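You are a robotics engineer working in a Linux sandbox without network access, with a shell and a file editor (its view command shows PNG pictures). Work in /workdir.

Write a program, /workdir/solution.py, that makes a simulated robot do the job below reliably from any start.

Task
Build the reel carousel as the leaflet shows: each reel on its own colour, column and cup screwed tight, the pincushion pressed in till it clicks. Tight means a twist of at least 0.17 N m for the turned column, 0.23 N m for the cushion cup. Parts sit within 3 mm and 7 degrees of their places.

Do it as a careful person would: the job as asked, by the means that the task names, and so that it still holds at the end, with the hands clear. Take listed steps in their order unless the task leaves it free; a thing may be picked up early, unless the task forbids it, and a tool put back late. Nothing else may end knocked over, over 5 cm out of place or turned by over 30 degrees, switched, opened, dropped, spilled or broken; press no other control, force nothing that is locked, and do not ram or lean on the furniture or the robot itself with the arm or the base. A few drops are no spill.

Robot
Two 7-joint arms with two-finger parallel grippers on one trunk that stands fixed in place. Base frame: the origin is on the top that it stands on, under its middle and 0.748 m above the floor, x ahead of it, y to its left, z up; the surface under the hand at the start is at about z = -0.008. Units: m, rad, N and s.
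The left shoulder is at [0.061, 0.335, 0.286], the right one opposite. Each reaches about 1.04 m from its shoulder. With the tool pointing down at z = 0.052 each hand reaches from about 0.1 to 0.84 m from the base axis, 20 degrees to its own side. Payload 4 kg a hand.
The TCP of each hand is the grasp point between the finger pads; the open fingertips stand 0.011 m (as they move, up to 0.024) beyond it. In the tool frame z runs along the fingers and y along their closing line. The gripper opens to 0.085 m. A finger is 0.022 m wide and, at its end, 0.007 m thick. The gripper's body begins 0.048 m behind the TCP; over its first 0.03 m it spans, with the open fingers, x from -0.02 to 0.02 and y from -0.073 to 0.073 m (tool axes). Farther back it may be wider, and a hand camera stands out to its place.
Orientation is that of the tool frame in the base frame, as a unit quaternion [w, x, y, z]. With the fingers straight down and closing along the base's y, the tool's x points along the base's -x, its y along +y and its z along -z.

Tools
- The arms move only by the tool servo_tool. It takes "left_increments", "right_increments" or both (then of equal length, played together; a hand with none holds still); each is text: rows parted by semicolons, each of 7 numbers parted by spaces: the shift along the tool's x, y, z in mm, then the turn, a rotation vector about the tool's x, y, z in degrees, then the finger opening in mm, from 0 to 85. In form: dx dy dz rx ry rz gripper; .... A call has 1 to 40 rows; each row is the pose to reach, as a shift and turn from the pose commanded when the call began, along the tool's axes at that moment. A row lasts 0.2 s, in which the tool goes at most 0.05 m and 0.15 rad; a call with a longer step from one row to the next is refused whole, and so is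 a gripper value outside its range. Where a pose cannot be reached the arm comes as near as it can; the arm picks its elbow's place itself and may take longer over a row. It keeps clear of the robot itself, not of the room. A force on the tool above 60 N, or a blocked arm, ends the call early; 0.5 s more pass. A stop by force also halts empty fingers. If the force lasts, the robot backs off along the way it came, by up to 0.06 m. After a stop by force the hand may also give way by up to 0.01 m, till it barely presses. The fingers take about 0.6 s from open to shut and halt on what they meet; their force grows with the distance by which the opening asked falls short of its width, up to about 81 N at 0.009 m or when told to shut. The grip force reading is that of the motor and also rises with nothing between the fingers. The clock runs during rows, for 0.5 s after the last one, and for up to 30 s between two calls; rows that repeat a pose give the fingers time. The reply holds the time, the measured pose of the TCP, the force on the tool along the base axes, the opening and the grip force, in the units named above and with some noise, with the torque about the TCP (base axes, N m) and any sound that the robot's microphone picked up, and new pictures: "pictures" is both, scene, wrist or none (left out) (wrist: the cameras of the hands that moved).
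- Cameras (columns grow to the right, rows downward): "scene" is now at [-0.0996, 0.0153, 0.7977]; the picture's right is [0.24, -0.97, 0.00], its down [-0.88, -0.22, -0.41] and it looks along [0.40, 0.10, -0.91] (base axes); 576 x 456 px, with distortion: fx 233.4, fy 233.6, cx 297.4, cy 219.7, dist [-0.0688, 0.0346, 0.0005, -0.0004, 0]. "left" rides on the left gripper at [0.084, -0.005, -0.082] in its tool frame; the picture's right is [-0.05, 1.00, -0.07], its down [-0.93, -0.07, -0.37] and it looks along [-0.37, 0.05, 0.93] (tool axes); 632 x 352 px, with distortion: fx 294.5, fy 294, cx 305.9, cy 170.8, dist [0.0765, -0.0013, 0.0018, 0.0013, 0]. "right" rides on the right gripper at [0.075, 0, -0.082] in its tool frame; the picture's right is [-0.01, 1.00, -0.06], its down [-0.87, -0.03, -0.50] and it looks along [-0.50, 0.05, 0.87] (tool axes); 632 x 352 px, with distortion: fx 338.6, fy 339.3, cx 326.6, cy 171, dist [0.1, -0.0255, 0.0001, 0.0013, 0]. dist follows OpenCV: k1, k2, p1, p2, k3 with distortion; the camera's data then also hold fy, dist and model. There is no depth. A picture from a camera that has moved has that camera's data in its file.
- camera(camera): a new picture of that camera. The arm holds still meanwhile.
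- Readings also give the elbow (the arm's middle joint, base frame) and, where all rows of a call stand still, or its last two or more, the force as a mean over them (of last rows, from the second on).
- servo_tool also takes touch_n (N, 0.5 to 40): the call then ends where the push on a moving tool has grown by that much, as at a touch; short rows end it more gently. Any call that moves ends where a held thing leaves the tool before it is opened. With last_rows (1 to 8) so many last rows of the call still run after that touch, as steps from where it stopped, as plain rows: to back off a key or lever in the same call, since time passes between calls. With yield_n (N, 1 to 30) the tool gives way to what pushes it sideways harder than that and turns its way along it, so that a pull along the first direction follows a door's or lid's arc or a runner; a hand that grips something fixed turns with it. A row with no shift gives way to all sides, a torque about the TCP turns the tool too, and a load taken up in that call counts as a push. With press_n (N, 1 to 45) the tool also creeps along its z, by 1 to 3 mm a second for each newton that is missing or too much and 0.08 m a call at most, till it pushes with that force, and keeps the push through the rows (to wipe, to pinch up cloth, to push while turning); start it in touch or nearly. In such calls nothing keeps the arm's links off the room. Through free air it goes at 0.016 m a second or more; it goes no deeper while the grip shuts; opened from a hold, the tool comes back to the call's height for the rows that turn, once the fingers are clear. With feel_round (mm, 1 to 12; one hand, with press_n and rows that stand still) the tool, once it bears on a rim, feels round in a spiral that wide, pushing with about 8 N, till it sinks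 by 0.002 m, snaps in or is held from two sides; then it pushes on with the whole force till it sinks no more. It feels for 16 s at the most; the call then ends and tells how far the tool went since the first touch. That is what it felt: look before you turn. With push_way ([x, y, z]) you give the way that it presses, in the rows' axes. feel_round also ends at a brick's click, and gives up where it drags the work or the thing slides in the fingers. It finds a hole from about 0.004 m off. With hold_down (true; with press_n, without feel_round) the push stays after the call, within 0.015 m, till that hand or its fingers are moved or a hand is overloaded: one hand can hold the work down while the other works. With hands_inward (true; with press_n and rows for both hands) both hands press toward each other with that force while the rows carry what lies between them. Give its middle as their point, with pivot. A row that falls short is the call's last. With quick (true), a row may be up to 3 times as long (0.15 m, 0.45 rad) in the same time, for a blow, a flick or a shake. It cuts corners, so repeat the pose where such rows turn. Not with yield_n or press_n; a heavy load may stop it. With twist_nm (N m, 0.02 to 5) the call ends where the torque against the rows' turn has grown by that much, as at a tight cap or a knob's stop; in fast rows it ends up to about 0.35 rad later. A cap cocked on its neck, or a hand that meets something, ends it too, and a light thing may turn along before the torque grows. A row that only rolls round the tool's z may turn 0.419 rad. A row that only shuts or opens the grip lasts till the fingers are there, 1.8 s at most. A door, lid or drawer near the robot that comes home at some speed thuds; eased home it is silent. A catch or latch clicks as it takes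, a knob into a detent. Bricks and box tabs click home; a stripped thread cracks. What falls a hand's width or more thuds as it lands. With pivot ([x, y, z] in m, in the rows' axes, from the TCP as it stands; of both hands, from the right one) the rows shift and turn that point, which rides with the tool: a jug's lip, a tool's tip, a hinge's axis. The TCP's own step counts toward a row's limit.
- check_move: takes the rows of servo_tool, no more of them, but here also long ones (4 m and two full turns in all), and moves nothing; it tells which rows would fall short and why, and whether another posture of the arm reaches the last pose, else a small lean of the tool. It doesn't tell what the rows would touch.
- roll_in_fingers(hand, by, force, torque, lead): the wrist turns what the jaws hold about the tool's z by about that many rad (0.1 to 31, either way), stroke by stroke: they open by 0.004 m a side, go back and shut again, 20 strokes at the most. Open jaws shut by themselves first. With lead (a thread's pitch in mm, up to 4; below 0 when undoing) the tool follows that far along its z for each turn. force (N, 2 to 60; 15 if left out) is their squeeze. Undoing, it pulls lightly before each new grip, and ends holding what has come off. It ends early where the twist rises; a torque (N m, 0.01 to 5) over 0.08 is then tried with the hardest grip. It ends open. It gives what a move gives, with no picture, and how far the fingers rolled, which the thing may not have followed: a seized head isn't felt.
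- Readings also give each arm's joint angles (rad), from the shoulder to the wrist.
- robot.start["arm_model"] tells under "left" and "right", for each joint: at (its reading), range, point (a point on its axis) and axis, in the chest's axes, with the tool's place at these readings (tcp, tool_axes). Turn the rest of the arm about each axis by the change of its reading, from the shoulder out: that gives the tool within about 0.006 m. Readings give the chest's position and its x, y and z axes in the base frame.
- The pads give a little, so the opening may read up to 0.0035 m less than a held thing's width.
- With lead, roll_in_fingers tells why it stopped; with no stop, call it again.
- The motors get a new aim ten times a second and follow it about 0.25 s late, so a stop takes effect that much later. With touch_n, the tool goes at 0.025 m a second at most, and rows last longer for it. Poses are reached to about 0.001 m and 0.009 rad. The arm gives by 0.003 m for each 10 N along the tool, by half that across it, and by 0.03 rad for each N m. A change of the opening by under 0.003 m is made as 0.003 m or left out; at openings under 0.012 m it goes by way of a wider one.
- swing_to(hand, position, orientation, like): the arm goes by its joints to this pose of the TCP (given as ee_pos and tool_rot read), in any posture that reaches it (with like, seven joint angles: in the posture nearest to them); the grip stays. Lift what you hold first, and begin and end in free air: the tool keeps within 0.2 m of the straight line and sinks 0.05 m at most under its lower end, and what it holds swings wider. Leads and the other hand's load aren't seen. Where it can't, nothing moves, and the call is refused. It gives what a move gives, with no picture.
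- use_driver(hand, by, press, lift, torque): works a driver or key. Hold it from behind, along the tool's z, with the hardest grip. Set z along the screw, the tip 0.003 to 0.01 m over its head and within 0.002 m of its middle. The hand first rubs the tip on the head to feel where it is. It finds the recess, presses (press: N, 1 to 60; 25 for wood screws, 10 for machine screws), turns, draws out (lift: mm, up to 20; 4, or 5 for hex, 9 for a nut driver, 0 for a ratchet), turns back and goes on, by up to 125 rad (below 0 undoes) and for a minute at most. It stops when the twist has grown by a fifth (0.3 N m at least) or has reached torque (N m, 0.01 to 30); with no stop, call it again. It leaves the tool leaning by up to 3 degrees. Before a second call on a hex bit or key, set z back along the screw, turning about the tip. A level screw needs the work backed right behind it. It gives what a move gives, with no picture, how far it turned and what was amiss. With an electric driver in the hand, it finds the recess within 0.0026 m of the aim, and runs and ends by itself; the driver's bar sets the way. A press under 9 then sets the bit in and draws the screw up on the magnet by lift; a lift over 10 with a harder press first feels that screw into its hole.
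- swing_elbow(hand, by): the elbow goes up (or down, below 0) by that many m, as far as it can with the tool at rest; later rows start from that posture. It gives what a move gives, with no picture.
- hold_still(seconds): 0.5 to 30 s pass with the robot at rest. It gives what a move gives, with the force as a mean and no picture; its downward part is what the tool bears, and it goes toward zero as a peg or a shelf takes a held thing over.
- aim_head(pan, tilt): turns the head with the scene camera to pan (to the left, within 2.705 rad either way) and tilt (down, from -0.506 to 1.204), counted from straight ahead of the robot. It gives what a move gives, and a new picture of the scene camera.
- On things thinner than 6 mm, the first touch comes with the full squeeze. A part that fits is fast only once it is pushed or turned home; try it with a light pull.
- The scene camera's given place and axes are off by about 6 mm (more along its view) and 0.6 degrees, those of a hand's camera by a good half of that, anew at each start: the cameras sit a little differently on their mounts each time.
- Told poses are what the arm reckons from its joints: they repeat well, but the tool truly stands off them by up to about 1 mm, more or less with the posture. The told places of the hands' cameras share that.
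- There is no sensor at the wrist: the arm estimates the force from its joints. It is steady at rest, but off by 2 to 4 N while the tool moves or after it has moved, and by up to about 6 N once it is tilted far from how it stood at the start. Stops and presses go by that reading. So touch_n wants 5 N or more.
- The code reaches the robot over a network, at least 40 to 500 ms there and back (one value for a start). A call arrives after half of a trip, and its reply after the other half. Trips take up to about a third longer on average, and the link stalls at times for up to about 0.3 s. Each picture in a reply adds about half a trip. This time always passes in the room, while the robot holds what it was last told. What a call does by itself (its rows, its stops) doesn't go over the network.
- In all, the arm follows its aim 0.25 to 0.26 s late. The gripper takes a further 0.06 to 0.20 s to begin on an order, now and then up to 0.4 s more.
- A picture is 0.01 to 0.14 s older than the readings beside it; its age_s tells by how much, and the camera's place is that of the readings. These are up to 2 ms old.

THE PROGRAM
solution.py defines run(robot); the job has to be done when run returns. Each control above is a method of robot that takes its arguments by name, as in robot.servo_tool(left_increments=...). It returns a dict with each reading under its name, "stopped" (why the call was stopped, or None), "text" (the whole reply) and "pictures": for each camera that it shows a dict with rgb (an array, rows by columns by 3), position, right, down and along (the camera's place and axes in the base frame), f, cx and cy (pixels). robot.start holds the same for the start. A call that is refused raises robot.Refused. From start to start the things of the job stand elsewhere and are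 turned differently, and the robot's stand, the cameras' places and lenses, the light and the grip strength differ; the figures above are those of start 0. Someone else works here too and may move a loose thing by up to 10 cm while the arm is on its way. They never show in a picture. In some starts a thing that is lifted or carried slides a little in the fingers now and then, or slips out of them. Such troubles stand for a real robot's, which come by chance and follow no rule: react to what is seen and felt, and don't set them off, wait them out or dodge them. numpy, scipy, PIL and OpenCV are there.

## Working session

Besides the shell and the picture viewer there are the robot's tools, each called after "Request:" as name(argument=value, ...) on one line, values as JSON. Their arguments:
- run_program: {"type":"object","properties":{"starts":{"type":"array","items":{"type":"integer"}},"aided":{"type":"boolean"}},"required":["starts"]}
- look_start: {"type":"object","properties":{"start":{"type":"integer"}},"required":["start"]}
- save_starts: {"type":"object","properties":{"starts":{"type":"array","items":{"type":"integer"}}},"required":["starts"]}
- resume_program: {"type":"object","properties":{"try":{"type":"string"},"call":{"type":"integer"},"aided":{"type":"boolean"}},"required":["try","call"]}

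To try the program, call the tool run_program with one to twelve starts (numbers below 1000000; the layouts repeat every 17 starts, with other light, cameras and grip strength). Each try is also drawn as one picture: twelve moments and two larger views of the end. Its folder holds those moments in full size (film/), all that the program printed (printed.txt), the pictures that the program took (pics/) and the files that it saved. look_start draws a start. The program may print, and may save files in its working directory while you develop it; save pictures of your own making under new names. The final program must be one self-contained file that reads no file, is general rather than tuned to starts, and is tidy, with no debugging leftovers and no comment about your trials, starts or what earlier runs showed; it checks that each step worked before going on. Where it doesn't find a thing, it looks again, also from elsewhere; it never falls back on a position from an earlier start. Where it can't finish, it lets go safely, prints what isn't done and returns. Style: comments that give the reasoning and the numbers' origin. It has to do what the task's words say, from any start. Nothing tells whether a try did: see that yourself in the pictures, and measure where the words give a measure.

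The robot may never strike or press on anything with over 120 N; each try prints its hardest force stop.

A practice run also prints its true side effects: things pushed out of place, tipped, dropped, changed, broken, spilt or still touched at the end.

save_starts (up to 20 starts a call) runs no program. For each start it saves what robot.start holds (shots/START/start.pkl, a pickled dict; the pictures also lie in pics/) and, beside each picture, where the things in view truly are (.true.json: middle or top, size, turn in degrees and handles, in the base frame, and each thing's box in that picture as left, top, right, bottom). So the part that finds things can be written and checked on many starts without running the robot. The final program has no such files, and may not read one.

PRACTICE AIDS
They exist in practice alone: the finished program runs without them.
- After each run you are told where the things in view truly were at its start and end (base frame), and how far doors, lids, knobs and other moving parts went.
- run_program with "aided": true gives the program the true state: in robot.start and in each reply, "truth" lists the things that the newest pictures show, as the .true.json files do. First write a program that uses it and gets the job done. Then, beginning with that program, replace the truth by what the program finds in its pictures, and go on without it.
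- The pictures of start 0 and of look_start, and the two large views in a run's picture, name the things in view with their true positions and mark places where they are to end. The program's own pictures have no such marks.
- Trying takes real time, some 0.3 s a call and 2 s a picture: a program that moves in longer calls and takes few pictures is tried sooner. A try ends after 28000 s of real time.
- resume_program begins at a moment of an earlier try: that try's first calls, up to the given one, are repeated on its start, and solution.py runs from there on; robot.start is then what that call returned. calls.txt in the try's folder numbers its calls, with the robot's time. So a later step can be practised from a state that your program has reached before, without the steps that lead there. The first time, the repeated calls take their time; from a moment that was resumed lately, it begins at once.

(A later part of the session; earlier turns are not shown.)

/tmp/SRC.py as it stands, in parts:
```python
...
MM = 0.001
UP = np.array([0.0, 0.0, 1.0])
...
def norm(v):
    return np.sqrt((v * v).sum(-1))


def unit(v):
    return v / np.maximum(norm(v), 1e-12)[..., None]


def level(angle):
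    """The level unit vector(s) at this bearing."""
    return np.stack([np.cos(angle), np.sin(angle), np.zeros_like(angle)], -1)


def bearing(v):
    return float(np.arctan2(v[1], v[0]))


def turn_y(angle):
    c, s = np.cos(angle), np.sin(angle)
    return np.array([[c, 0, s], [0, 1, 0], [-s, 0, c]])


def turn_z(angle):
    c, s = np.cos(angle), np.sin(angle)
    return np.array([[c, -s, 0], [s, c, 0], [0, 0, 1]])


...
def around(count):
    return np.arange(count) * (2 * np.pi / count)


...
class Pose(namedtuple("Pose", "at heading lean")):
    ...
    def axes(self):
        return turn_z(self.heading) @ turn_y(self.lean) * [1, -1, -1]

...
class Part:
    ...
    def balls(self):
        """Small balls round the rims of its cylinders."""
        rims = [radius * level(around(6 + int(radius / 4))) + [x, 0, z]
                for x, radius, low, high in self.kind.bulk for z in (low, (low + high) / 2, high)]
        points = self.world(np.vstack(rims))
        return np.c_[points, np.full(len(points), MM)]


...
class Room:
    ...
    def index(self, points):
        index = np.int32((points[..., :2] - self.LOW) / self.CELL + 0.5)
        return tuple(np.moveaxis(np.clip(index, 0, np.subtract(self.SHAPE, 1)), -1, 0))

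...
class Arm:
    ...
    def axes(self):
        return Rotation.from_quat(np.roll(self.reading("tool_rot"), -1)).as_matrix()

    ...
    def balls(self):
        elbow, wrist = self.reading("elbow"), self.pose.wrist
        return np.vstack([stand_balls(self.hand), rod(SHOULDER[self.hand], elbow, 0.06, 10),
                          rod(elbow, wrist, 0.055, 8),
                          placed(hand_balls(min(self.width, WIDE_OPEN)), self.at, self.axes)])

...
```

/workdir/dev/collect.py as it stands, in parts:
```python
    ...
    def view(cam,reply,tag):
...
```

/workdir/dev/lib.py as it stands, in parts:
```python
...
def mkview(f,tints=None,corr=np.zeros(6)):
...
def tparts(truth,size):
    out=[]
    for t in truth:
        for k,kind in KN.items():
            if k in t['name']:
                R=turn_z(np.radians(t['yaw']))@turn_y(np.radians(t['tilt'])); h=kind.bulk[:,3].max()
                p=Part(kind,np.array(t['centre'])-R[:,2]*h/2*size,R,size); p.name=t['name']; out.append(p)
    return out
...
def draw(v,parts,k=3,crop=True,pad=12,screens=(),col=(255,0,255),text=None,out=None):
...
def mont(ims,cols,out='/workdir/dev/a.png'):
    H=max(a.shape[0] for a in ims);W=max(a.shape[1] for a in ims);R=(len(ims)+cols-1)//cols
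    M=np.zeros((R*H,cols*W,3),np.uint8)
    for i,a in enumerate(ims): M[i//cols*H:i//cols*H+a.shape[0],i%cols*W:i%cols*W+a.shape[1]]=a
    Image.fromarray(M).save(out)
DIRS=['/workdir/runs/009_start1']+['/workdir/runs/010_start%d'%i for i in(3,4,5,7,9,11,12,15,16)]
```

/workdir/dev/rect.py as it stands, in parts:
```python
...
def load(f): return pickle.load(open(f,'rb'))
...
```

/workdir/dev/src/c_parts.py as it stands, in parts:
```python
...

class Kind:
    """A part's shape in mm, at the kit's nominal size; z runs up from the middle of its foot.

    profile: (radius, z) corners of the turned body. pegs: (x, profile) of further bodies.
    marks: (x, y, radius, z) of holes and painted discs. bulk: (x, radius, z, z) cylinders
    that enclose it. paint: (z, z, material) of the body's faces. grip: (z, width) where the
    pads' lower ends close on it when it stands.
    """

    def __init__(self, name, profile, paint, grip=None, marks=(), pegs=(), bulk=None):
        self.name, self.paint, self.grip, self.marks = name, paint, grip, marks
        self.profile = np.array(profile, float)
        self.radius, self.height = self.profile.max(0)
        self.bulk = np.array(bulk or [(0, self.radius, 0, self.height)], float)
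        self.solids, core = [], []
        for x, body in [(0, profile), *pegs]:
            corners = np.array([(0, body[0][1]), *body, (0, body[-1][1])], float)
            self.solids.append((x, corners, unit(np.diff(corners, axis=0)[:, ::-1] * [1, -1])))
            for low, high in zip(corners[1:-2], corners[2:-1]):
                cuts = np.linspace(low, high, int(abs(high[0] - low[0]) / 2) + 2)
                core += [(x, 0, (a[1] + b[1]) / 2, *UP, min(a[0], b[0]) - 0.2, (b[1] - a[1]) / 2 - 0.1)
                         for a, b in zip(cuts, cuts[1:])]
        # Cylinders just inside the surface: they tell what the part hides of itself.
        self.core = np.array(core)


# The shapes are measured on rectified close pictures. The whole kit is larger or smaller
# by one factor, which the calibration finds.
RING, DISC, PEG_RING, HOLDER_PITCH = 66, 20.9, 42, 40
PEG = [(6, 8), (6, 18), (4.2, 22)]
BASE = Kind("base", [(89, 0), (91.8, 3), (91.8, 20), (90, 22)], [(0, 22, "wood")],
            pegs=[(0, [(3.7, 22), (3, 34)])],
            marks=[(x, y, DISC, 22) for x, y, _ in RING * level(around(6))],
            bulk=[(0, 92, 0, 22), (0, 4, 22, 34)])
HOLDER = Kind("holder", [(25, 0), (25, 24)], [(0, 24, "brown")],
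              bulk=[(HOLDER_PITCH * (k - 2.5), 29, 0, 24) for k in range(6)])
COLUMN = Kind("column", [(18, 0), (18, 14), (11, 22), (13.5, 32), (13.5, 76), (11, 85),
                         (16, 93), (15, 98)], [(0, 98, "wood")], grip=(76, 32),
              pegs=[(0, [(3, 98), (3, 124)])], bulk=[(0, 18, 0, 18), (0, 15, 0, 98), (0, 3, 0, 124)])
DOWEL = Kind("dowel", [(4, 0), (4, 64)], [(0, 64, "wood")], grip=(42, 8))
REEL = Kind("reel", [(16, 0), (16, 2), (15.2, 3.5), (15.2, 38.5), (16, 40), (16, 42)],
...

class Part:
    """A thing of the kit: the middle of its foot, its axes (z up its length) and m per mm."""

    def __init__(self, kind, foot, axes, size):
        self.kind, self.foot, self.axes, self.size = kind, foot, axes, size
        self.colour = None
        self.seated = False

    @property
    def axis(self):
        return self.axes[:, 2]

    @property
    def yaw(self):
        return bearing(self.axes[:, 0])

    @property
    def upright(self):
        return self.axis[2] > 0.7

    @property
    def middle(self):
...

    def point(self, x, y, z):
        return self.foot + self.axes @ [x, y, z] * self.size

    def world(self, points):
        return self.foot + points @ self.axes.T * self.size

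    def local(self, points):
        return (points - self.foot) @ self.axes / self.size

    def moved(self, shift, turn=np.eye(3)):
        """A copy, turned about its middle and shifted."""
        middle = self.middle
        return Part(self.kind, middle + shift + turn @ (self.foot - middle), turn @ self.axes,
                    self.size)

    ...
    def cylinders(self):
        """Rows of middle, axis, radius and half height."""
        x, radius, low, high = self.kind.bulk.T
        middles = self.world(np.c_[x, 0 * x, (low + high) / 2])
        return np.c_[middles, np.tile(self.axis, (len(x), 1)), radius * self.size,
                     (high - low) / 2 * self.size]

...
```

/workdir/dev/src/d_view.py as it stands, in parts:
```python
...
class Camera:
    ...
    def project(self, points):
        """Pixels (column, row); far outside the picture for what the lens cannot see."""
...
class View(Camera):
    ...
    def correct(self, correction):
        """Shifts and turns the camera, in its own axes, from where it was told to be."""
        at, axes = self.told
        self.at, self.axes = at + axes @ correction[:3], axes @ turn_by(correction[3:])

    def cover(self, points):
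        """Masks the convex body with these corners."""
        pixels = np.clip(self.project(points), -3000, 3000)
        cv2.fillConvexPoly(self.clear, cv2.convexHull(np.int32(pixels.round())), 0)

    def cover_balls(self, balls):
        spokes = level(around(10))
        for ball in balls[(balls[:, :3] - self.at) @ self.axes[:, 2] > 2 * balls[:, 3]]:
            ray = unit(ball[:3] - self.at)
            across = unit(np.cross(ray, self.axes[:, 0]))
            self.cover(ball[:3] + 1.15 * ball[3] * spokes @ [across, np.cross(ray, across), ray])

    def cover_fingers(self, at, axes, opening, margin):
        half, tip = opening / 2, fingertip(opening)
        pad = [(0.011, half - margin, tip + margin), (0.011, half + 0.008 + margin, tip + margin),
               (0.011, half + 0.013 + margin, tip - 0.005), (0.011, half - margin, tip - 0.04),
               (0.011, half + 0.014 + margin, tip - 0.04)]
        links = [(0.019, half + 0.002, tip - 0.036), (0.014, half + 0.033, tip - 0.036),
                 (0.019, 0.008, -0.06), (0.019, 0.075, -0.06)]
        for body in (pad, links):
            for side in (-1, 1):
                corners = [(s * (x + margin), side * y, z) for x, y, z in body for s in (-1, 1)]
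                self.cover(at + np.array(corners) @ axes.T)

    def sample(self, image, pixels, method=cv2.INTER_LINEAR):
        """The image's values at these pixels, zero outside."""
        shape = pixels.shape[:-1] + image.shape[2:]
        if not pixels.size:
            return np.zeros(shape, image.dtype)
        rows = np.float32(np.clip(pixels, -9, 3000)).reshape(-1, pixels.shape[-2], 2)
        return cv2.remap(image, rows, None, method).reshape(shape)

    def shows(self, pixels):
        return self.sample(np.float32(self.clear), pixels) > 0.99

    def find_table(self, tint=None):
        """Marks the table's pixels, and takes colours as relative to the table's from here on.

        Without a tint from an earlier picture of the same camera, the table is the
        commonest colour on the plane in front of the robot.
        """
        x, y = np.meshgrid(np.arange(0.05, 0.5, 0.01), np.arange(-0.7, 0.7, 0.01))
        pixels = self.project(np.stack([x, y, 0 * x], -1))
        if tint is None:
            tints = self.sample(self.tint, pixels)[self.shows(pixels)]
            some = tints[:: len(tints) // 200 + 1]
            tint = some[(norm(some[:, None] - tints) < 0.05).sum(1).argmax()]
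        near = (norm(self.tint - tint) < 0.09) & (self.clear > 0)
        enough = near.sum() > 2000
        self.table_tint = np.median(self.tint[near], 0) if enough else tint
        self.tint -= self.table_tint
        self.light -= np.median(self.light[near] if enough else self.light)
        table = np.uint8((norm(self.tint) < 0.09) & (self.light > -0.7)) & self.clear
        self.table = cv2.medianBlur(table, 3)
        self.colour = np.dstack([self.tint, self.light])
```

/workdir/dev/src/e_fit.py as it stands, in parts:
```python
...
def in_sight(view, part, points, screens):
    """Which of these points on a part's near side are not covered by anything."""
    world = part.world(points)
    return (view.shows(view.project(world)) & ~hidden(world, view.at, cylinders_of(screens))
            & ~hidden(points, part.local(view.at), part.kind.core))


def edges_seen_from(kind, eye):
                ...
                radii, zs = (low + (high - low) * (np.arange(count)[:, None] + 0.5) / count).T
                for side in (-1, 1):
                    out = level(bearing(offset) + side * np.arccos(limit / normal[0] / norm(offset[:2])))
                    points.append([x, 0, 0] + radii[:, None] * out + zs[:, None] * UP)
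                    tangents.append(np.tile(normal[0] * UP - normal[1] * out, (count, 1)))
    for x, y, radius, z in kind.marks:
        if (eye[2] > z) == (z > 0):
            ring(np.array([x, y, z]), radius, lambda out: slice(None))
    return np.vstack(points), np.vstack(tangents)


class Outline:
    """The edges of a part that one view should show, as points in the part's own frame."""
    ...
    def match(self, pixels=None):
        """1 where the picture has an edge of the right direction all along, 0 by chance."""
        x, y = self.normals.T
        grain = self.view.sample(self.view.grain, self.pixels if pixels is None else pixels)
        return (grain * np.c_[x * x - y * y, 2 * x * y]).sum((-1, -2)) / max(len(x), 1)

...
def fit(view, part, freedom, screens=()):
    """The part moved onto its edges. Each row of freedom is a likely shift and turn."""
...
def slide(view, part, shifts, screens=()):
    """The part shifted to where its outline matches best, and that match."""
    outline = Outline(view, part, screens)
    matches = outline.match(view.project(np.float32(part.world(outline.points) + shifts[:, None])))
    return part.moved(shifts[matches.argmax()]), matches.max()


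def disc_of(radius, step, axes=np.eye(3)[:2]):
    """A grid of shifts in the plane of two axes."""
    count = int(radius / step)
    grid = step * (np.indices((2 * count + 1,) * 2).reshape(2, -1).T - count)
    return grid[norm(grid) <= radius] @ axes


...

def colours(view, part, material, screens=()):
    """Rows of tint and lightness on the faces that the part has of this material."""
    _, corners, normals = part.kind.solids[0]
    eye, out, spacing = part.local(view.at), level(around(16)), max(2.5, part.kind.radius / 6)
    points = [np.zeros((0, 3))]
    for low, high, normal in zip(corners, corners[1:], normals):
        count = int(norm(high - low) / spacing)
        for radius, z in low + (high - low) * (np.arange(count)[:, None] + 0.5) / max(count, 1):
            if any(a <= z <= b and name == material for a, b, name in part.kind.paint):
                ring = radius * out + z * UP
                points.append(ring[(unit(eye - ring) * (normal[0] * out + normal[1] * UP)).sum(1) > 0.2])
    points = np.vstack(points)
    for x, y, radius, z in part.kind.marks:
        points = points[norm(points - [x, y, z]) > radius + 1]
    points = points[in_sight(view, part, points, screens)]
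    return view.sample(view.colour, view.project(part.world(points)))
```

```bash
cd /workdir && python3 - <<'EOF'
p='/workdir/dev/src/c_parts.py'; s=open(p).read()
a=s.index("class Kind:"); b=s.index("class Part:")
s=s[:a]+'''class Kind:
    """A part's shape in mm, at the kit's nominal size; z runs up from the middle of its foot.

    profile: (radius, z) corners of the turned body. pegs: (x, profile) of further bodies.
    marks: (x, y, radius, z) of holes and painted discs. frame: corners of a flat top.
    bulk: (x, radius, z, z) cylinders that enclose it. blobs: (x, z, radius) of patches that
    show its material from above. grip: (z, width) where the pads' ends close on it.
    """

    def __init__(self, name, material, profile, blobs, grip=None, marks=(), pegs=(), frame=(),
                 bulk=None):
        self.name, self.material, self.grip, self.marks = name, material, grip, marks
        self.blobs, self.frame = np.array(blobs, float), np.array(frame, float)
        self.bulk = np.array(bulk or [(0, max(profile)[0], 0, profile[-1][1])], float)
        self.radius, self.height = self.bulk[:, [1, 3]].max(0)
        self.solids, core = [], []
        for x, body in [(0, profile), *pegs] if profile else []:
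            corners = np.array([(0, body[0][1]), *body, (0, body[-1][1])], float)
            self.solids.append((x, corners, unit(np.diff(corners, axis=0)[:, ::-1] * [1, -1])))
            for low, high in zip(corners[1:-2], corners[2:-1]):
                cuts = np.linspace(low, high, int(abs(high[0] - low[0]) / 2) + 2)
                core += [(x, 0, (a[1] + b[1]) / 2, *UP, min(a[0], b[0]) - 0.2, (b[1] - a[1]) / 2 - 0.1)
                         for a, b in zip(cuts, cuts[1:])]
        # Cylinders just inside the surface: they tell what the part hides of itself.
        self.core = np.reshape(core, (-1, 8))


# The shapes are measured on close pictures. The whole kit is larger or smaller by one
# factor, which the calibration finds.
HOLES = 66 * level(around(6))
SLOTS = 40 * (np.arange(6) - 2.5)
PEGS = (42, -42)
BASE = Kind("base", "wood", [(89, 0), (91.9, 3.5), (91.9, 20), (90.1, 22)], [(0, 22, 92)],
            pegs=[(0, [(3.7, 22), (3, 34)])], marks=[(x, y, 20.85, 22) for x, y, _ in HOLES],
            bulk=[(0, 92, 0, 22), (0, 4, 22, 34)])
HOLDER = Kind("dowel holder", "brown", [], [(x, 24, 25) for x in SLOTS],
              frame=[(125, 25, 24), (-125, 25, 24), (-125, -25, 24), (125, -25, 24)],
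              bulk=[(x, 30, 0, 24) for x in SLOTS])
COLUMN = Kind("column", "wood", [(18, 0), (18, 14), (11.3, 22), (13.5, 32), (13.5, 76), (11, 85),
                                 (16, 92.5), (15.5, 98)], [(0, z, 14) for z in range(10, 91, 20)],
              grip=(76, 32), pegs=[(0, [(3.4, 98), (3.4, 124)])], marks=[(0, 0, 4.5, 0)],
              bulk=[(0, 18, 0, 18), (0, 15, 0, 98), (0, 3.5, 0, 124)])
DOWEL = Kind("dowel", "wood", [(4, 0), (4, 64)], [(0, z, 4) for z in range(4, 61, 14)], grip=(40, 8))
REEL = Kind("reel", "wood", [(15.9, 0), (15.9, 2), (15.2, 3.5), (15.2, 39), (16, 40.5), (16, 42)],
            [(0, 42, 16)], grip=(14, 32), marks=[(0, 0, 4.9, 0), (0, 0, 4.9, 42)])
SHELF = Kind("shelf", "wood", [(55.5, 0), (55.5, 7.5)], [(0, 8, 56)], grip=(9.5, 28),
             pegs=[(0, [(13.8, 8), (13.8, 20)])] + [(x, [(6.2, 8), (6, 18), (4.2, 22)]) for x in PEGS],
             marks=[(0, 0, 4.4, 20), (0, 0, 4.4, 0)],
             bulk=[(0, 56, 0, 8), (0, 14, 0, 20)] + [(x, 6.5, 0, 22) for x in PEGS])
CUP = Kind("cup", "brown", [(14, 0), (14, 6), (20.8, 11), (20.8, 26)], [(0, 20, 21)], grip=(7, 42),
           marks=[(0, 0, 16.8, 26), (0, 0, 4, 0)])
CUSHION = Kind("pincushion", "red", [(16.5, 0), (16.5, 8), (22.2, 12), (23.4, 19), (22.3, 26),
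                                     (19.2, 31), (10, 34.5), (1, 35.4)], [(0, 20, 23.4)], grip=(12, 47))
THIMBLE = Kind("thimble", "steel", [(9.8, 0), (8.3, 18), (7, 24)], [(0, 23, 7)], grip=(3, 18.5))


'''+s[b:]
open(p,'w').write(s)
p='/workdir/dev/src/e_fit.py'; s=open(p).read()
s=s[:s.index("def colours(")]
s=s.replace('''    return np.vstack(points), np.vstack(tangents)
''','''    for start, end in zip(kind.frame, np.roll(kind.frame, 1, 0)):
        points.append(np.linspace(start, end, int(norm(end - start) / 4))[1:-1])
        tangents.append(np.tile(unit(end - start), (len(points[-1]), 1)))
    return np.vstack(points), np.vstack(tangents)
''')
open(p,'w').write(s)
EOF
cat > dev/src/f_find.py <<'EOF'
# ---------------------------------------------------------------- finding

# Ranges of log(red / green), log(blue / green) and log(lightness), all less the table's.
MATERIALS = {"wood": [(0.2, 0.56), (-1.2, -0.13), (-0.95, 0.8)],
             "brown": [(0.16, 0.7), (-0.42, 0.08), (-2.5, -0.5)],
             "red": [(0.52, 2.5), (-0.05, 0.7), (-1.5, 0.3)],
             "steel": [(0.055, 0.26), (-0.1, 0.3), (-0.75, 0.9)]}
# Threads in the same terms; a painted disc is about twice as far from grey.
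GREY = np.array([0.14, 0.02])
THREADS = {"red": (0.62, -0.05, -0.75), "blue": (0.03, 0.34, -0.7), "green": (-0.13, -0.24, -0.75),
           "white": (0.14, 0.01, -0.05), "purple": (0.32, 0.29, -0.7), "black": (0.13, 0.01, -0.9)}
# Rows of likely shift and turn for a part that stands on a known level.
ON_LEVEL = np.diag([0.004, 0.004, 0, 0, 0, 0.1])[[0, 1, 5]]


def likeness(view, material):
    """For each pixel, 0 to 1: how much it looks like the material. Thread has any colour."""
    if material == "thread":
        return np.float32(view.clear > view.table)
    low, high = np.array(MATERIALS[material]).T
    inside = np.minimum(view.colour - low, high - view.colour) / [0.06, 0.08, 0.25]
    return np.float32(np.clip(inside.min(-1) + 0.5, 0, 1) * view.clear)


def stances(kind, level_z, size, fallen):
    """The part at the origin in each way that it can stand or lie on this level."""
    def resting(axes):
        part = Part(kind, np.zeros(3), axes, size)
        return part.moved(-part.middle * [1, 1, 0] + (level_z - part.bottom) * UP)

    if kind is HOLDER:
        return [[resting(turn_z(yaw / 2)) for yaw in around(45)]]
    groups = [[resting(np.eye(3))]]
    if kind is COLUMN or fallen and kind not in (BASE, SHELF):
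        groups.append([resting(turn_z(yaw) @ turn_y(np.pi / 2)) for yaw in around(36)])
    if fallen and kind in (SHELF, CUP, CUSHION, THIMBLE):
        groups.append([resting(turn_y(np.pi))])
    return groups


def blob_spots(part):
    """The material, points that should show it and points round them that should not."""
    material, blobs = part.kind.material, part.kind.blobs
    if part.kind is REEL and not part.upright:
        material, blobs = "thread", np.array([(0, 14, 16), (0, 28, 16)])
    centres = part.world(np.c_[blobs[:, 0], 0 * blobs[:, 0], blobs[:, 1]])[:, None]
    radii = blobs[:, 2, None, None] * part.size
    spokes = level(around(12 if len(blobs) == 1 else 6) + bearing(part.axes[:, 1]))
    inside = (centres + np.maximum(0.6 * radii, radii - 5 * MM) * spokes).reshape(-1, 3)
    outside = (centres + (radii + 6 * MM) * spokes).reshape(-1, 3)
    beyond = (norm((outside - centres)[..., :2]) > radii[:, 0] + 5 * MM).all(0)
    return material, inside, outside[beyond]


def candidates(view, models, places, count):
    """The places and turns at which the picture's colours suit the part best."""
    shade = likeness(view, blob_spots(models[0])[0])

    def shown(spots, shifts):
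        return view.sample(shade, view.project(np.float32(spots + shifts[:, None]))).mean(1)

    if len(models) > 1:
        middle = blob_spots(models[0])[1].mean(0) * UP
        places = places[shown(middle + 2 * MM * level(around(3)), places) > 0.5]
    scores = np.zeros((len(models), len(places)))
    for score, model in zip(scores, models):
        _, inside, outside = blob_spots(model)
        score[:] = shown(inside, places)
        likely = score > 0.4
        score[likely] -= 0.7 * shown(outside, places[likely])
        score[~likely] = 0
    found = []
    while len(found) < count and scores.max(initial=0) > 0.3:
        turn, place = np.unravel_index(scores.argmax(), scores.shape)
        found.append((models[turn].moved(places[place]), scores[turn, place]))
        scores[:, norm(places - places[place]) < max(models[0].kind.radius, 15) * MM] = 0
    return found


def settle(view, part, radius, turns=(0,), screens=()):
    """The part moved, on its level, onto the best outline within radius and among turns."""
    step = max(norm(part.middle - view.at) / view.lens["f"], radius / 12)
    shifts = disc_of(max(radius, 2 * step), step)
    best = max((slide(view, part.moved(np.zeros(3), turn_z(turn)), shifts, screens) for turn in turns),
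               key=lambda result: result[1])[0]
    return fit(view, best, ON_LEVEL, screens)


def unknown_turns(part):
    """The turns that a part's colours leave open."""
    if part.kind in (BASE, SHELF):
        return around(12) / (6 if part.kind is BASE else 2)
    if part.kind is HOLDER:
        return [-0.03, 0, 0.03]
    if abs(part.axis[2]) > 0.7:
        return [0]
    if part.kind in (COLUMN, DOWEL):
        return [half + turn for half in (0, np.pi) for turn in (-0.14, -0.07, 0, 0.07, 0.14)]
    return around(24)


def detect(view, kind, size, level_z, places, screens=(), fallen=False, count=8):
    """(part, outline match, colour score) for whatever looks like this kind at these places."""
    found = []
    for models in stances(kind, level_z, size, fallen):
        for guess, score in candidates(view, models, places, count):
            part = settle(view, guess, 0.004 + 0.1 * kind.height * size, unknown_turns(guess), screens)
            outline = Outline(view, part, screens)
            if outline.share > 0.6:
                found.append((part, outline.match(), score))
    return found


def thread_colours(view, reel, screens=()):
    """Samples of the thread on the side of a reel that faces the camera."""
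    out = np.tile(level(around(24)), (5, 1))
    points = 15.3 * out + np.repeat([9, 15, 21, 27, 33], 24)[:, None] * UP
    points = points[(unit(reel.local(view.at) - points) * out).sum(1) > 0.25]
    return view.sample(view.colour, view.project(reel.world(points[in_sight(view, reel, points, screens)])))


def disc_colours(view, base):
    """The six discs' colours, brought to the threads' paler scale."""
    points = HOLES[:, None] + 14 * level(around(12)) + 22 * UP
    colours = np.median(view.sample(view.colour, view.project(base.world(points))), 1)
    return np.c_[GREY + (colours[:, :2] - GREY) * 0.43, colours[:, 2] - 0.35]


def colour_costs(colours):
    """How unlike each of these colours is to each of the six threads."""
    return (((np.array(colours)[:, None] - list(THREADS.values())) / [0.1, 0.1, 0.3]) ** 2).sum(-1)


def name_colours(colours):
    """A different thread's name for each colour."""
    return [list(THREADS)[k] for k in linear_sum_assignment(colour_costs(colours))[1]]


EOF
python3 - <<'EOF'
p='/workdir/dev/src/c_parts.py'; s=open(p).read()
s=s.replace('''    def point(self''','''    @property
    def bottom(self):
        rows = self.cylinders()
        return (rows[:, 2] - rows[:, 6] * norm(rows[:, 3:5]) - rows[:, 7] * abs(rows[:, 5])).min()

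    def point(self''')
open(p,'w').write(s)
p='/workdir/dev/src/d_view.py'; s=open(p).read()
s=s.replace('''        rows = np.float32(np.clip(pixels, -9, 3000)).reshape(-1, pixels.shape[-2], 2)
        return cv2.remap(image, rows, None, method).reshape(shape)
''','''        rows = np.float32(np.clip(pixels, -9, 3000)).reshape(-1, pixels.shape[-2], 2)
        return np.concatenate([cv2.remap(image, rows[first:first + 30000], None, method)
                               for first in range(0, len(rows), 30000)]).reshape(shape)
''')
open(p,'w').write(s)
EOF
cat > dev/t5.py <<'EOF'
from lib import *
import collections
from multiprocessing import Pool
CAL=pickle.load(open('cal.pkl','rb'))
KINDS=[globals()[k] for k in sys.argv[1:]]
def one(d):
    cv2.setNumThreads(1)
    cam,c,foot,size=CAL[d]; tints={}; R=[]
    for f in sorted(glob.glob(d+'/[0-9]*.pkl')):
        v=mkview(f,tints)
        if v.cam=='scene' and '02_' not in f: continue
        if v.cam==cam: v.correct(c)
        T=tparts(v.p['truth']+list(pickle.load(open(d+'/truth.pkl','rb')).values()),size)
        g=np.mgrid[-0.05:0.66:0.003,-0.8:0.8:0.003].reshape(2,-1).T; places=np.c_[g,0*g[:,0]]
        places=places[v.shows(v.project(places[:,None]+0.01*UP))[:,0]]
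        if v.cam!='scene': places=places[norm(places-v.at)<0.6]
        for k in KINDS:
            t=time.time(); D=detect(v,k,size,foot[2],places); t=time.time()-t
            tk=[]
            for p in T:
                if p.kind is k and not any(norm(p.foot-q.foot)<0.004 for q in tk): tk.append(p)
            for p,m,s in D:
                e=min([norm(p.middle-q.middle)+0.02*norm(p.axis-q.axis) for q in tk]+[9])
                R.append((k.name,v.cam=='scene','hit' if e<(0.03 if v.cam=='scene' else 0.014) else 'false' if tk else 'unk',m,s,t,draw(v,[p],out=130,text='%.2f %.2f %s'%(m,s,d[-2:]+f.split('/')[-1][:2])) ))
            for q in tk:
                if Outline(v,q,[o for o in T if norm(o.foot-q.foot)>0.004]).share>0.85 and (v.cam=='scene' or norm(q.middle-v.at)<0.55) and not any(norm(p.middle-q.middle)<(0.03 if v.cam=='scene' else 0.014) for p,_,_ in D):
                    R.append((k.name,v.cam=='scene','miss',0,0,t,draw(v,[q],out=130,text=d[-2:]+f.split('/')[-1][:2])))
    return R
R=sum(Pool(2).map(one,DIRS),[]); pickle.dump(R,open('/tmp/R.pkl','wb'))
ims=[]
for k in KINDS:
  for sc in(False,True):
    print('%-12s'%k.name,'scene' if sc else 'hand ',end=' ')
    for o in('hit','false','unk','miss'):
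        A=[r for r in R if r[:3]==(k.name,sc,o)]
        if A: print('|',o,len(A),*([] if o=='miss' else [np.percentile([r[i] for r in A],[0,10,50] if o=='hit' else [50,90,100]) for i in(3,4)]),end=' ')
        if not sc and o in('false','miss'): ims+=[r[6] for r in sorted(A,key=lambda r:-r[3]*r[4])[:6]]+[np.zeros((1,1,3),np.uint8)]*max(0,6-len(A))
    print('%.2fs'%np.mean([r[5] for r in R if r[:2]==(k.name,sc)]+[0]))
mont(ims,12)
EOF
cd dev && time python3 t5.py BASE HOLDER COLUMN REEL SHELF CUP CUSHION THIMBLE
```

```text
base         hand  | hit 66 [0.39 0.91 0.94] [0.62 0.7  0.96] | false 142 [0.1  0.17 0.34] [0.35 0.4  0.47] | miss 1 0.27s
base         scene | hit 10 [0.8  0.82 0.84] [0.67 0.75 0.82] | false 37 [0.09 0.2  0.34] [0.33 0.43 0.51] 0.35s
dowel holder hand  | hit 3 [0.31 0.41 0.82] [0.74 0.75 0.82] | false 94 [0.35 0.64 0.71] [0.52 0.71 0.87] | unk 101 [0.22 0.55 0.71] [0.48 0.69 0.89] | miss 1 0.15s
dowel holder scene | hit 4 [0.75 0.76 0.79] [0.68 0.71 0.84] | false 30 [0.41 0.58 0.65] [0.55 0.76 0.8 ] | unk 31 [0.38 0.7  0.77] [0.47 0.6  0.7 ] 0.40s
column       hand  | hit 47 [0.21 0.45 0.7 ] [0.64 0.76 0.87] | false 1346 [0.16 0.3  0.79] [0.65 0.76 1.  ] | unk 340 [0.17 0.3  0.73] [0.65 0.75 0.95] 0.91s
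column       scene | hit 9 [0.43 0.43 0.52] [0.72 0.73 0.89] | false 117 [0.23 0.37 0.46] [0.64 0.76 0.96] | unk 31 [0.21 0.44 0.59] [0.65 0.79 0.89] 1.47s
reel         hand  | hit 240 [0.08 0.65 0.79] [0.3  0.83 1.  ] | false 806 [0.16 0.32 0.43] [0.77 0.83 1.  ] | miss 7 0.10s
reel         scene | hit 44 [0.4 0.5 0.6] [0.76 0.85 0.99] | false 35 [0.18 0.31 0.4 ] [0.78 0.85 0.91] | miss 14 0.19s
shelf        hand  | hit 31 [0.53 0.67 0.78] [0.5  0.63 1.  ] | false 607 [0.12 0.21 0.33] [0.46 0.61 1.  ] 0.38s
shelf        scene | hit 6 [0.54 0.55 0.61] [0.92 0.95 1.  ] | false 74 [0.15 0.29 0.33] [0.44 0.56 0.63] 0.40s
cup          hand  | hit 33 [0.05 0.29 0.8 ] [0.32 0.39 0.89] | false 394 [0.19 0.41 0.91] [0.55 0.73 1.  ] | unk 276 [0.2  0.46 0.9 ] [0.56 0.73 1.  ] 0.09s
cup          scene | hit 5 [0.75 0.75 0.79] [0.9  0.91 0.97] | false 43 [0.27 0.77 0.87] [0.66 0.75 0.86] | unk 32 [0.21 0.61 0.77] [0.58 0.76 1.  ] | miss 1 0.19s
pincushion   hand  | hit 30 [0.3  0.52 0.77] [0.32 0.51 1.  ] | false 58 [0.56 0.66 0.7 ] [0.54 0.96 1.  ] | unk 47 [0.6  0.71 0.78] [0.79 1.   1.  ] 0.05s
pincushion   scene | hit 6 [0.71 0.75 0.82] [0.95 0.95 0.96] | false 2 [0.48 0.61 0.65] [0.65 0.84 0.88] | unk 5 [0.72 0.76 0.78] [0.89 0.99 1.  ] 0.09s
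thimble      hand  | hit 95 [0.13 0.39 0.6 ] [0.68 0.82 0.99] | false 834 [0.15 0.37 0.54] [0.76 0.83 0.97] | miss 2 0.07s
thimble      scene | hit 16 [0.13 0.2  0.35] [0.81 0.85 0.94] | false 51 [0.16 0.26 0.45] [0.74 0.83 0.87] | miss 3 0.15s
real	2m54.440s
user	4m46.253s
sys	0m4.990s
```

View /workdir/dev/a.png

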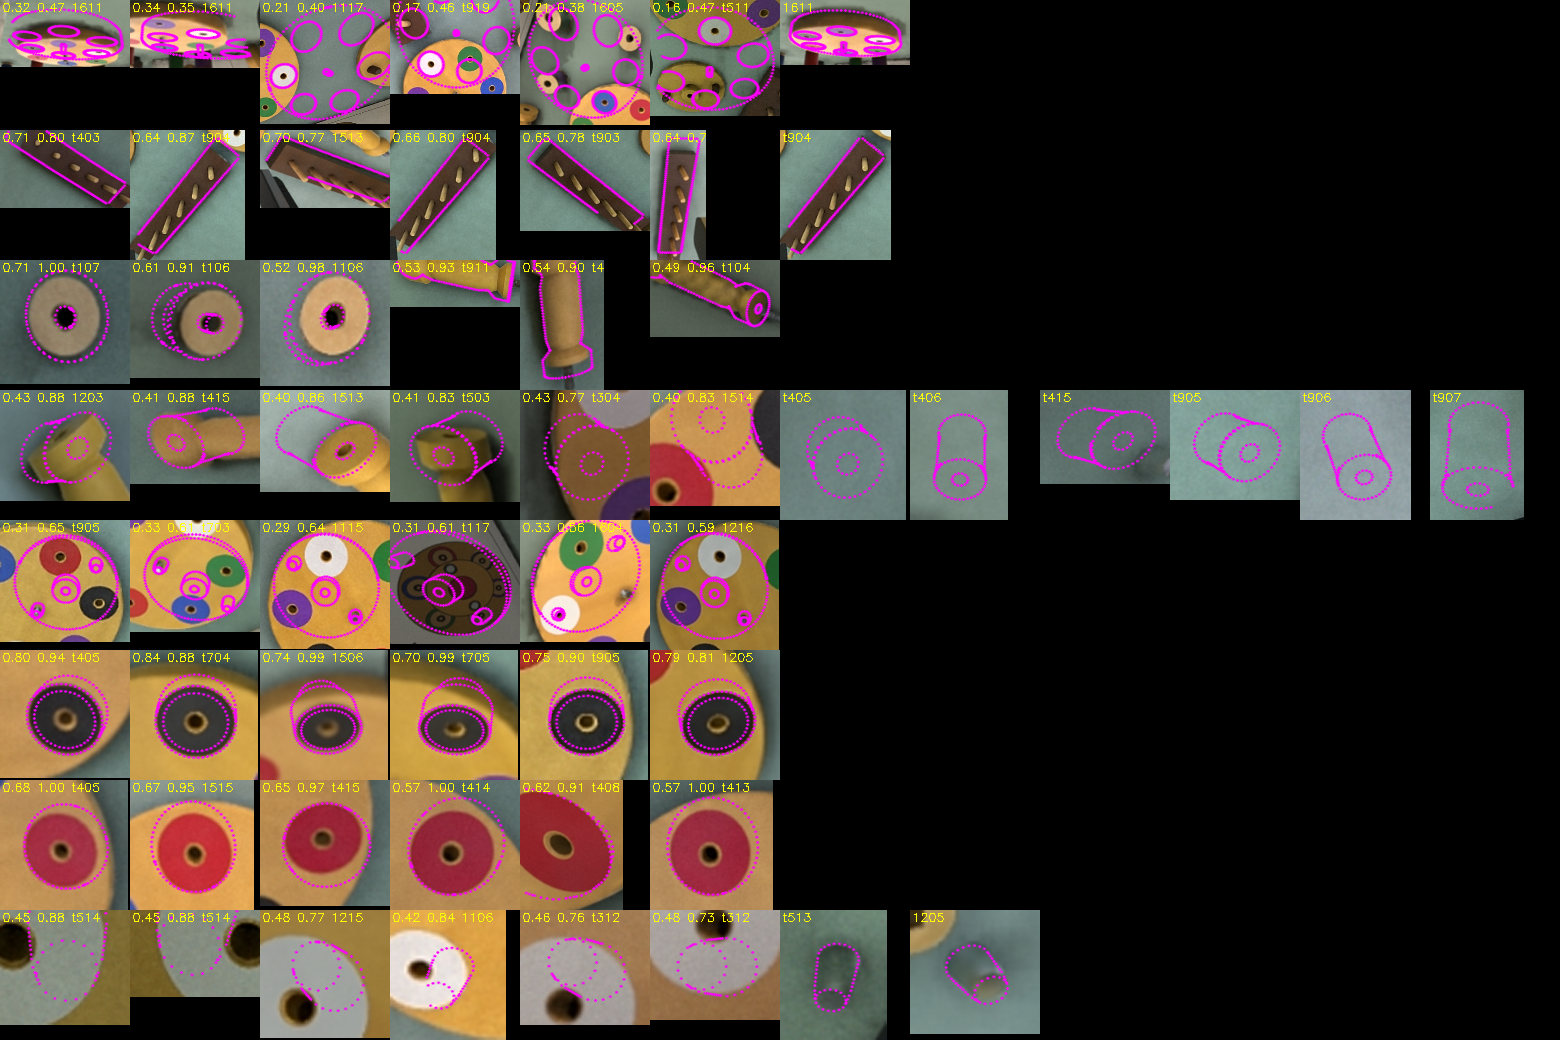

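```bash
cd /workdir && python3 - <<'EOF'
import json,glob,collections,numpy as np,pickle
for d in sorted(glob.glob('runs/0*/truth.pkl')):
    T=list(pickle.load(open(d,'rb')).values()); s=[t for t in T if t['name']=='carousel base'][0]['size'][0]/184
    for t in T:
        if 'holder' in t['name']:
            D=np.array([q['centre'] for q in T if q['name']=='reel dowel']); a=np.radians(t['yaw'])
            print(d[5:17],t['name'],t['size'],(np.array(t['size'])/s).round(1),((D-t['centre'])@[np.cos(a),np.sin(a),0]/s).round(0))
EOF
```

```text
010_start12/ sail holder [0.056, 0.056, 0.043] [57.9 57.9 44.4] [-305. -284. -263. -242. -348. -327.]
010_start12/ dowel holder [0.241, 0.048, 0.023] [249.1  49.6  23.8] [ -20.   20.   60.   99. -100.  -60.]
010_start15/ dowel holder [0.256, 0.051, 0.025] [250.6  49.9  24.5] [-100.  -60.  -21.   20.   60.  100.]
010_start4/t dowel holder [0.247, 0.049, 0.024] [249.7  49.5  24.3] [-100.   21.   61.  -60.  -19.  100.]
010_start7/t dowel holder [0.264, 0.053, 0.025] [249.1  50.   23.6] [-100.  -59.  -20.   20.   60.  100.]
010_start7/t sail holder [0.057, 0.057, 0.044] [53.8 53.8 41.5] [-912. -873. -834. -795. -756. -716.]
010_start9/t dowel holder [0.241, 0.048, 0.023] [250.5  49.9  23.9] [-100.  -61.  -20.   20.   60.  100.]
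010_start9/t sail holder [0.059, 0.059, 0.045] [61.3 61.3 46.8] [-843. -804. -765. -726. -687. -647.]
```

```bash
cd /workdir && python3 - <<'EOF'
p='/workdir/dev/src/f_find.py'; s=open(p).read()
s=s.replace('''def candidates(view, models, places, count):
    """The places and turns at which the picture's colours suit the part best."""
    shade = likeness(view, blob_spots(models[0])[0])

    def shown(spots, shifts):
        return view.sample(shade, view.project(np.float32(spots + shifts[:, None]))).mean(1)
''','''def candidates(view, models, places, unclaimed):
    """The places and turns at which the picture's colours suit the part best."""
    shade = likeness(view, blob_spots(models[0])[0]) * unclaimed
    # Round a part there is little but table, and above all no more of its own material.
    clutter = 0.55 * shade + np.float32(0.25) * (unclaimed > view.table)

    def shown(spots, shifts, image=shade):
        return view.sample(image, view.project(np.float32(spots + shifts[:, None]))).mean(1)
''')
s=s.replace("likely = score > 0.4\n        score[likely] -= 0.7 * shown(outside, places[likely])\n        score[~likely] = 0","likely = score > 0.55\n        score[likely] -= shown(outside, places[likely], clutter)")
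s=s.replace("len(found) < count and scores.max(initial=0) > 0.3","len(found) < 8 and scores.max(initial=0) > 0.55")
s=s.replace(", fallen=False, count=8):",", fallen=False):")
s=s.replace('''    found = []
    for models in stances''','''    found, unclaimed = [], view.clear.copy()
    for other in screens:
        view.cover(other.balls()[:, :3], unclaimed)
    for models in stances''')
s=s.replace("places, count):\n            part = settle(view, guess, 0.004 + 0.1 * kind.height * size,","places, unclaimed):\n            doubt = 0.004 + size * (0.1 * kind.height + 0.2 * kind.blobs[:, 0].max())\n            part = settle(view, guess, doubt,")
s=s.replace("return np.float32(view.clear > view.table)","return np.float32(1 - view.table)").replace(" + 0.5, 0, 1) * view.clear)"," + 0.5, 0, 1))")
s=s.replace("outline.share > 0.6","outline.share > 0.75")
open(p,'w').write(s)
p='/workdir/dev/src/d_view.py'; s=open(p).read()
s=s.replace('''    def cover(self, points):
        """Masks the convex body with these corners."""
        pixels = np.clip(self.project(points), -3000, 3000)
        cv2.fillConvexPoly(self.clear, cv2''','''    def cover(self, points, mask):
        """Takes the convex body with these corners out of a mask."""
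        pixels = np.clip(self.project(points[(points - self.at) @ self.axes[:, 2] > 0.01]), -3000, 3000)
        if len(pixels):
            cv2.fillConvexPoly(mask, cv2''')
s=s.replace("np.cross(ray, across), ray])","np.cross(ray, across), ray],\n                       self.clear)").replace("np.array(corners) @ axes.T)","np.array(corners) @ axes.T, self.clear)")
s=s.replace('''            tint = some[(norm(some[:, None] - tints) < 0.05).sum(1).argmax()]''','''            votes = (norm(some[:, None] - tints) < 0.05).sum(1)
            tint = some[(votes * np.where(some[:, 0] < -0.04, 1, 0.1)).argmax()]''').replace("commonest colour on","commonest greenish colour on")
open(p,'w').write(s)
p='/workdir/dev/t5.py'; s=open(p).read()
s=s.replace("        for k in KINDS:\n            t=time.time(); D=detect(v,k,size,foot[2],places)","        known=[p for p in T if p.kind is BASE][:1]\n        for k in KINDS:\n            t=time.time(); D=detect(v,k,size,foot[2],places,known); known+=[p for p,m,s in D if m*s>0.5]")
s=s.replace("'false' if tk else 'unk'","'false' if tk or m*s<.5 else 'unk'")
open(p,'w').write(s)
EOF
cd dev && time python3 t5.py HOLDER SHELF REEL COLUMN CUSHION CUP THIMBLE
```

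```text
dowel holder hand  | hit 9 [0.24 0.49 0.77] [0.64 0.65 0.75] | false 34 [0.53 0.7  0.84] [0.63 0.71 0.79] | unk 2 [0.79 0.83 0.84] [0.72 0.72 0.72] 0.12s
dowel holder scene | hit 8 [0.64 0.72 0.8 ] [0.58 0.6  0.66] | false 1 [0.76 0.76 0.76] [0.56 0.56 0.56] 0.30s
shelf        hand  | hit 26 [0.53 0.65 0.78] [0.63 0.74 0.99] | false 1 [0.06 0.06 0.06] [0.6 0.6 0.6] | miss 1 0.07s
shelf        scene | hit 6 [0.54 0.55 0.61] [0.72 0.76 0.83] 0.13s
reel         hand  | hit 217 [0.54 0.71 0.8 ] [0.56 0.87 0.95] | false 309 [0.17 0.32 0.46] [0.65 0.78 0.87] | miss 7 0.07s
reel         scene | hit 46 [0.4  0.49 0.6 ] [0.56 0.68 0.86] | false 19 [0.19 0.29 0.34] [0.63 0.76 0.79] | miss 12 0.16s
column       hand  | hit 45 [0.23 0.42 0.65] [0.57 0.68 0.8 ] | false 191 [0.24 0.4  0.59] [0.65 0.81 0.94] | unk 3 [0.71 0.72 0.72] [0.73 0.85 0.88] 0.49s
column       scene | hit 10 [0.43 0.43 0.51] [0.56 0.57 0.67] | false 43 [0.28 0.43 0.59] [0.63 0.74 0.89] 0.85s
pincushion   hand  | hit 22 [0.53 0.7  0.8 ] [0.75 0.83 0.96] | false 3 [0.62 0.65 0.66] [0.71 0.72 0.72] | unk 8 [0.7  0.74 0.78] [0.87 0.96 1.  ] | miss 1 0.03s
pincushion   scene | hit 6 [0.71 0.75 0.82] [0.76 0.78 0.82] | unk 3 [0.72 0.77 0.78] [0.83 0.92 0.95] 0.08s
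cup          hand  | hit 25 [0.45 0.74 0.83] [0.74 0.76 0.92] | false 120 [0.19 0.32 0.7 ] [0.62 0.73 0.83] | unk 11 [0.73 0.78 0.81] [0.93 1.   1.  ] 0.04s
cup          scene | hit 5 [0.75 0.75 0.79] [0.9  0.9  0.91] | false 9 [0.22 0.43 0.64] [0.58 0.64 0.66] | unk 3 [0.77 0.77 0.77] [0.86 0.97 1.  ] | miss 1 0.09s
thimble      hand  | hit 88 [0.28 0.39 0.6 ] [0.66 0.84 0.99] | false 406 [0.08 0.25 0.5 ] [0.66 0.77 0.89] | miss 1 0.06s
thimble      scene | hit 17 [0.13 0.21 0.35] [0.76 0.82 0.94] | false 28 [0.1  0.2  0.27] [0.62 0.77 0.83] | miss 2 0.13s
real	0m58.603s
user	1m38.189s
sys	0m3.113s
```

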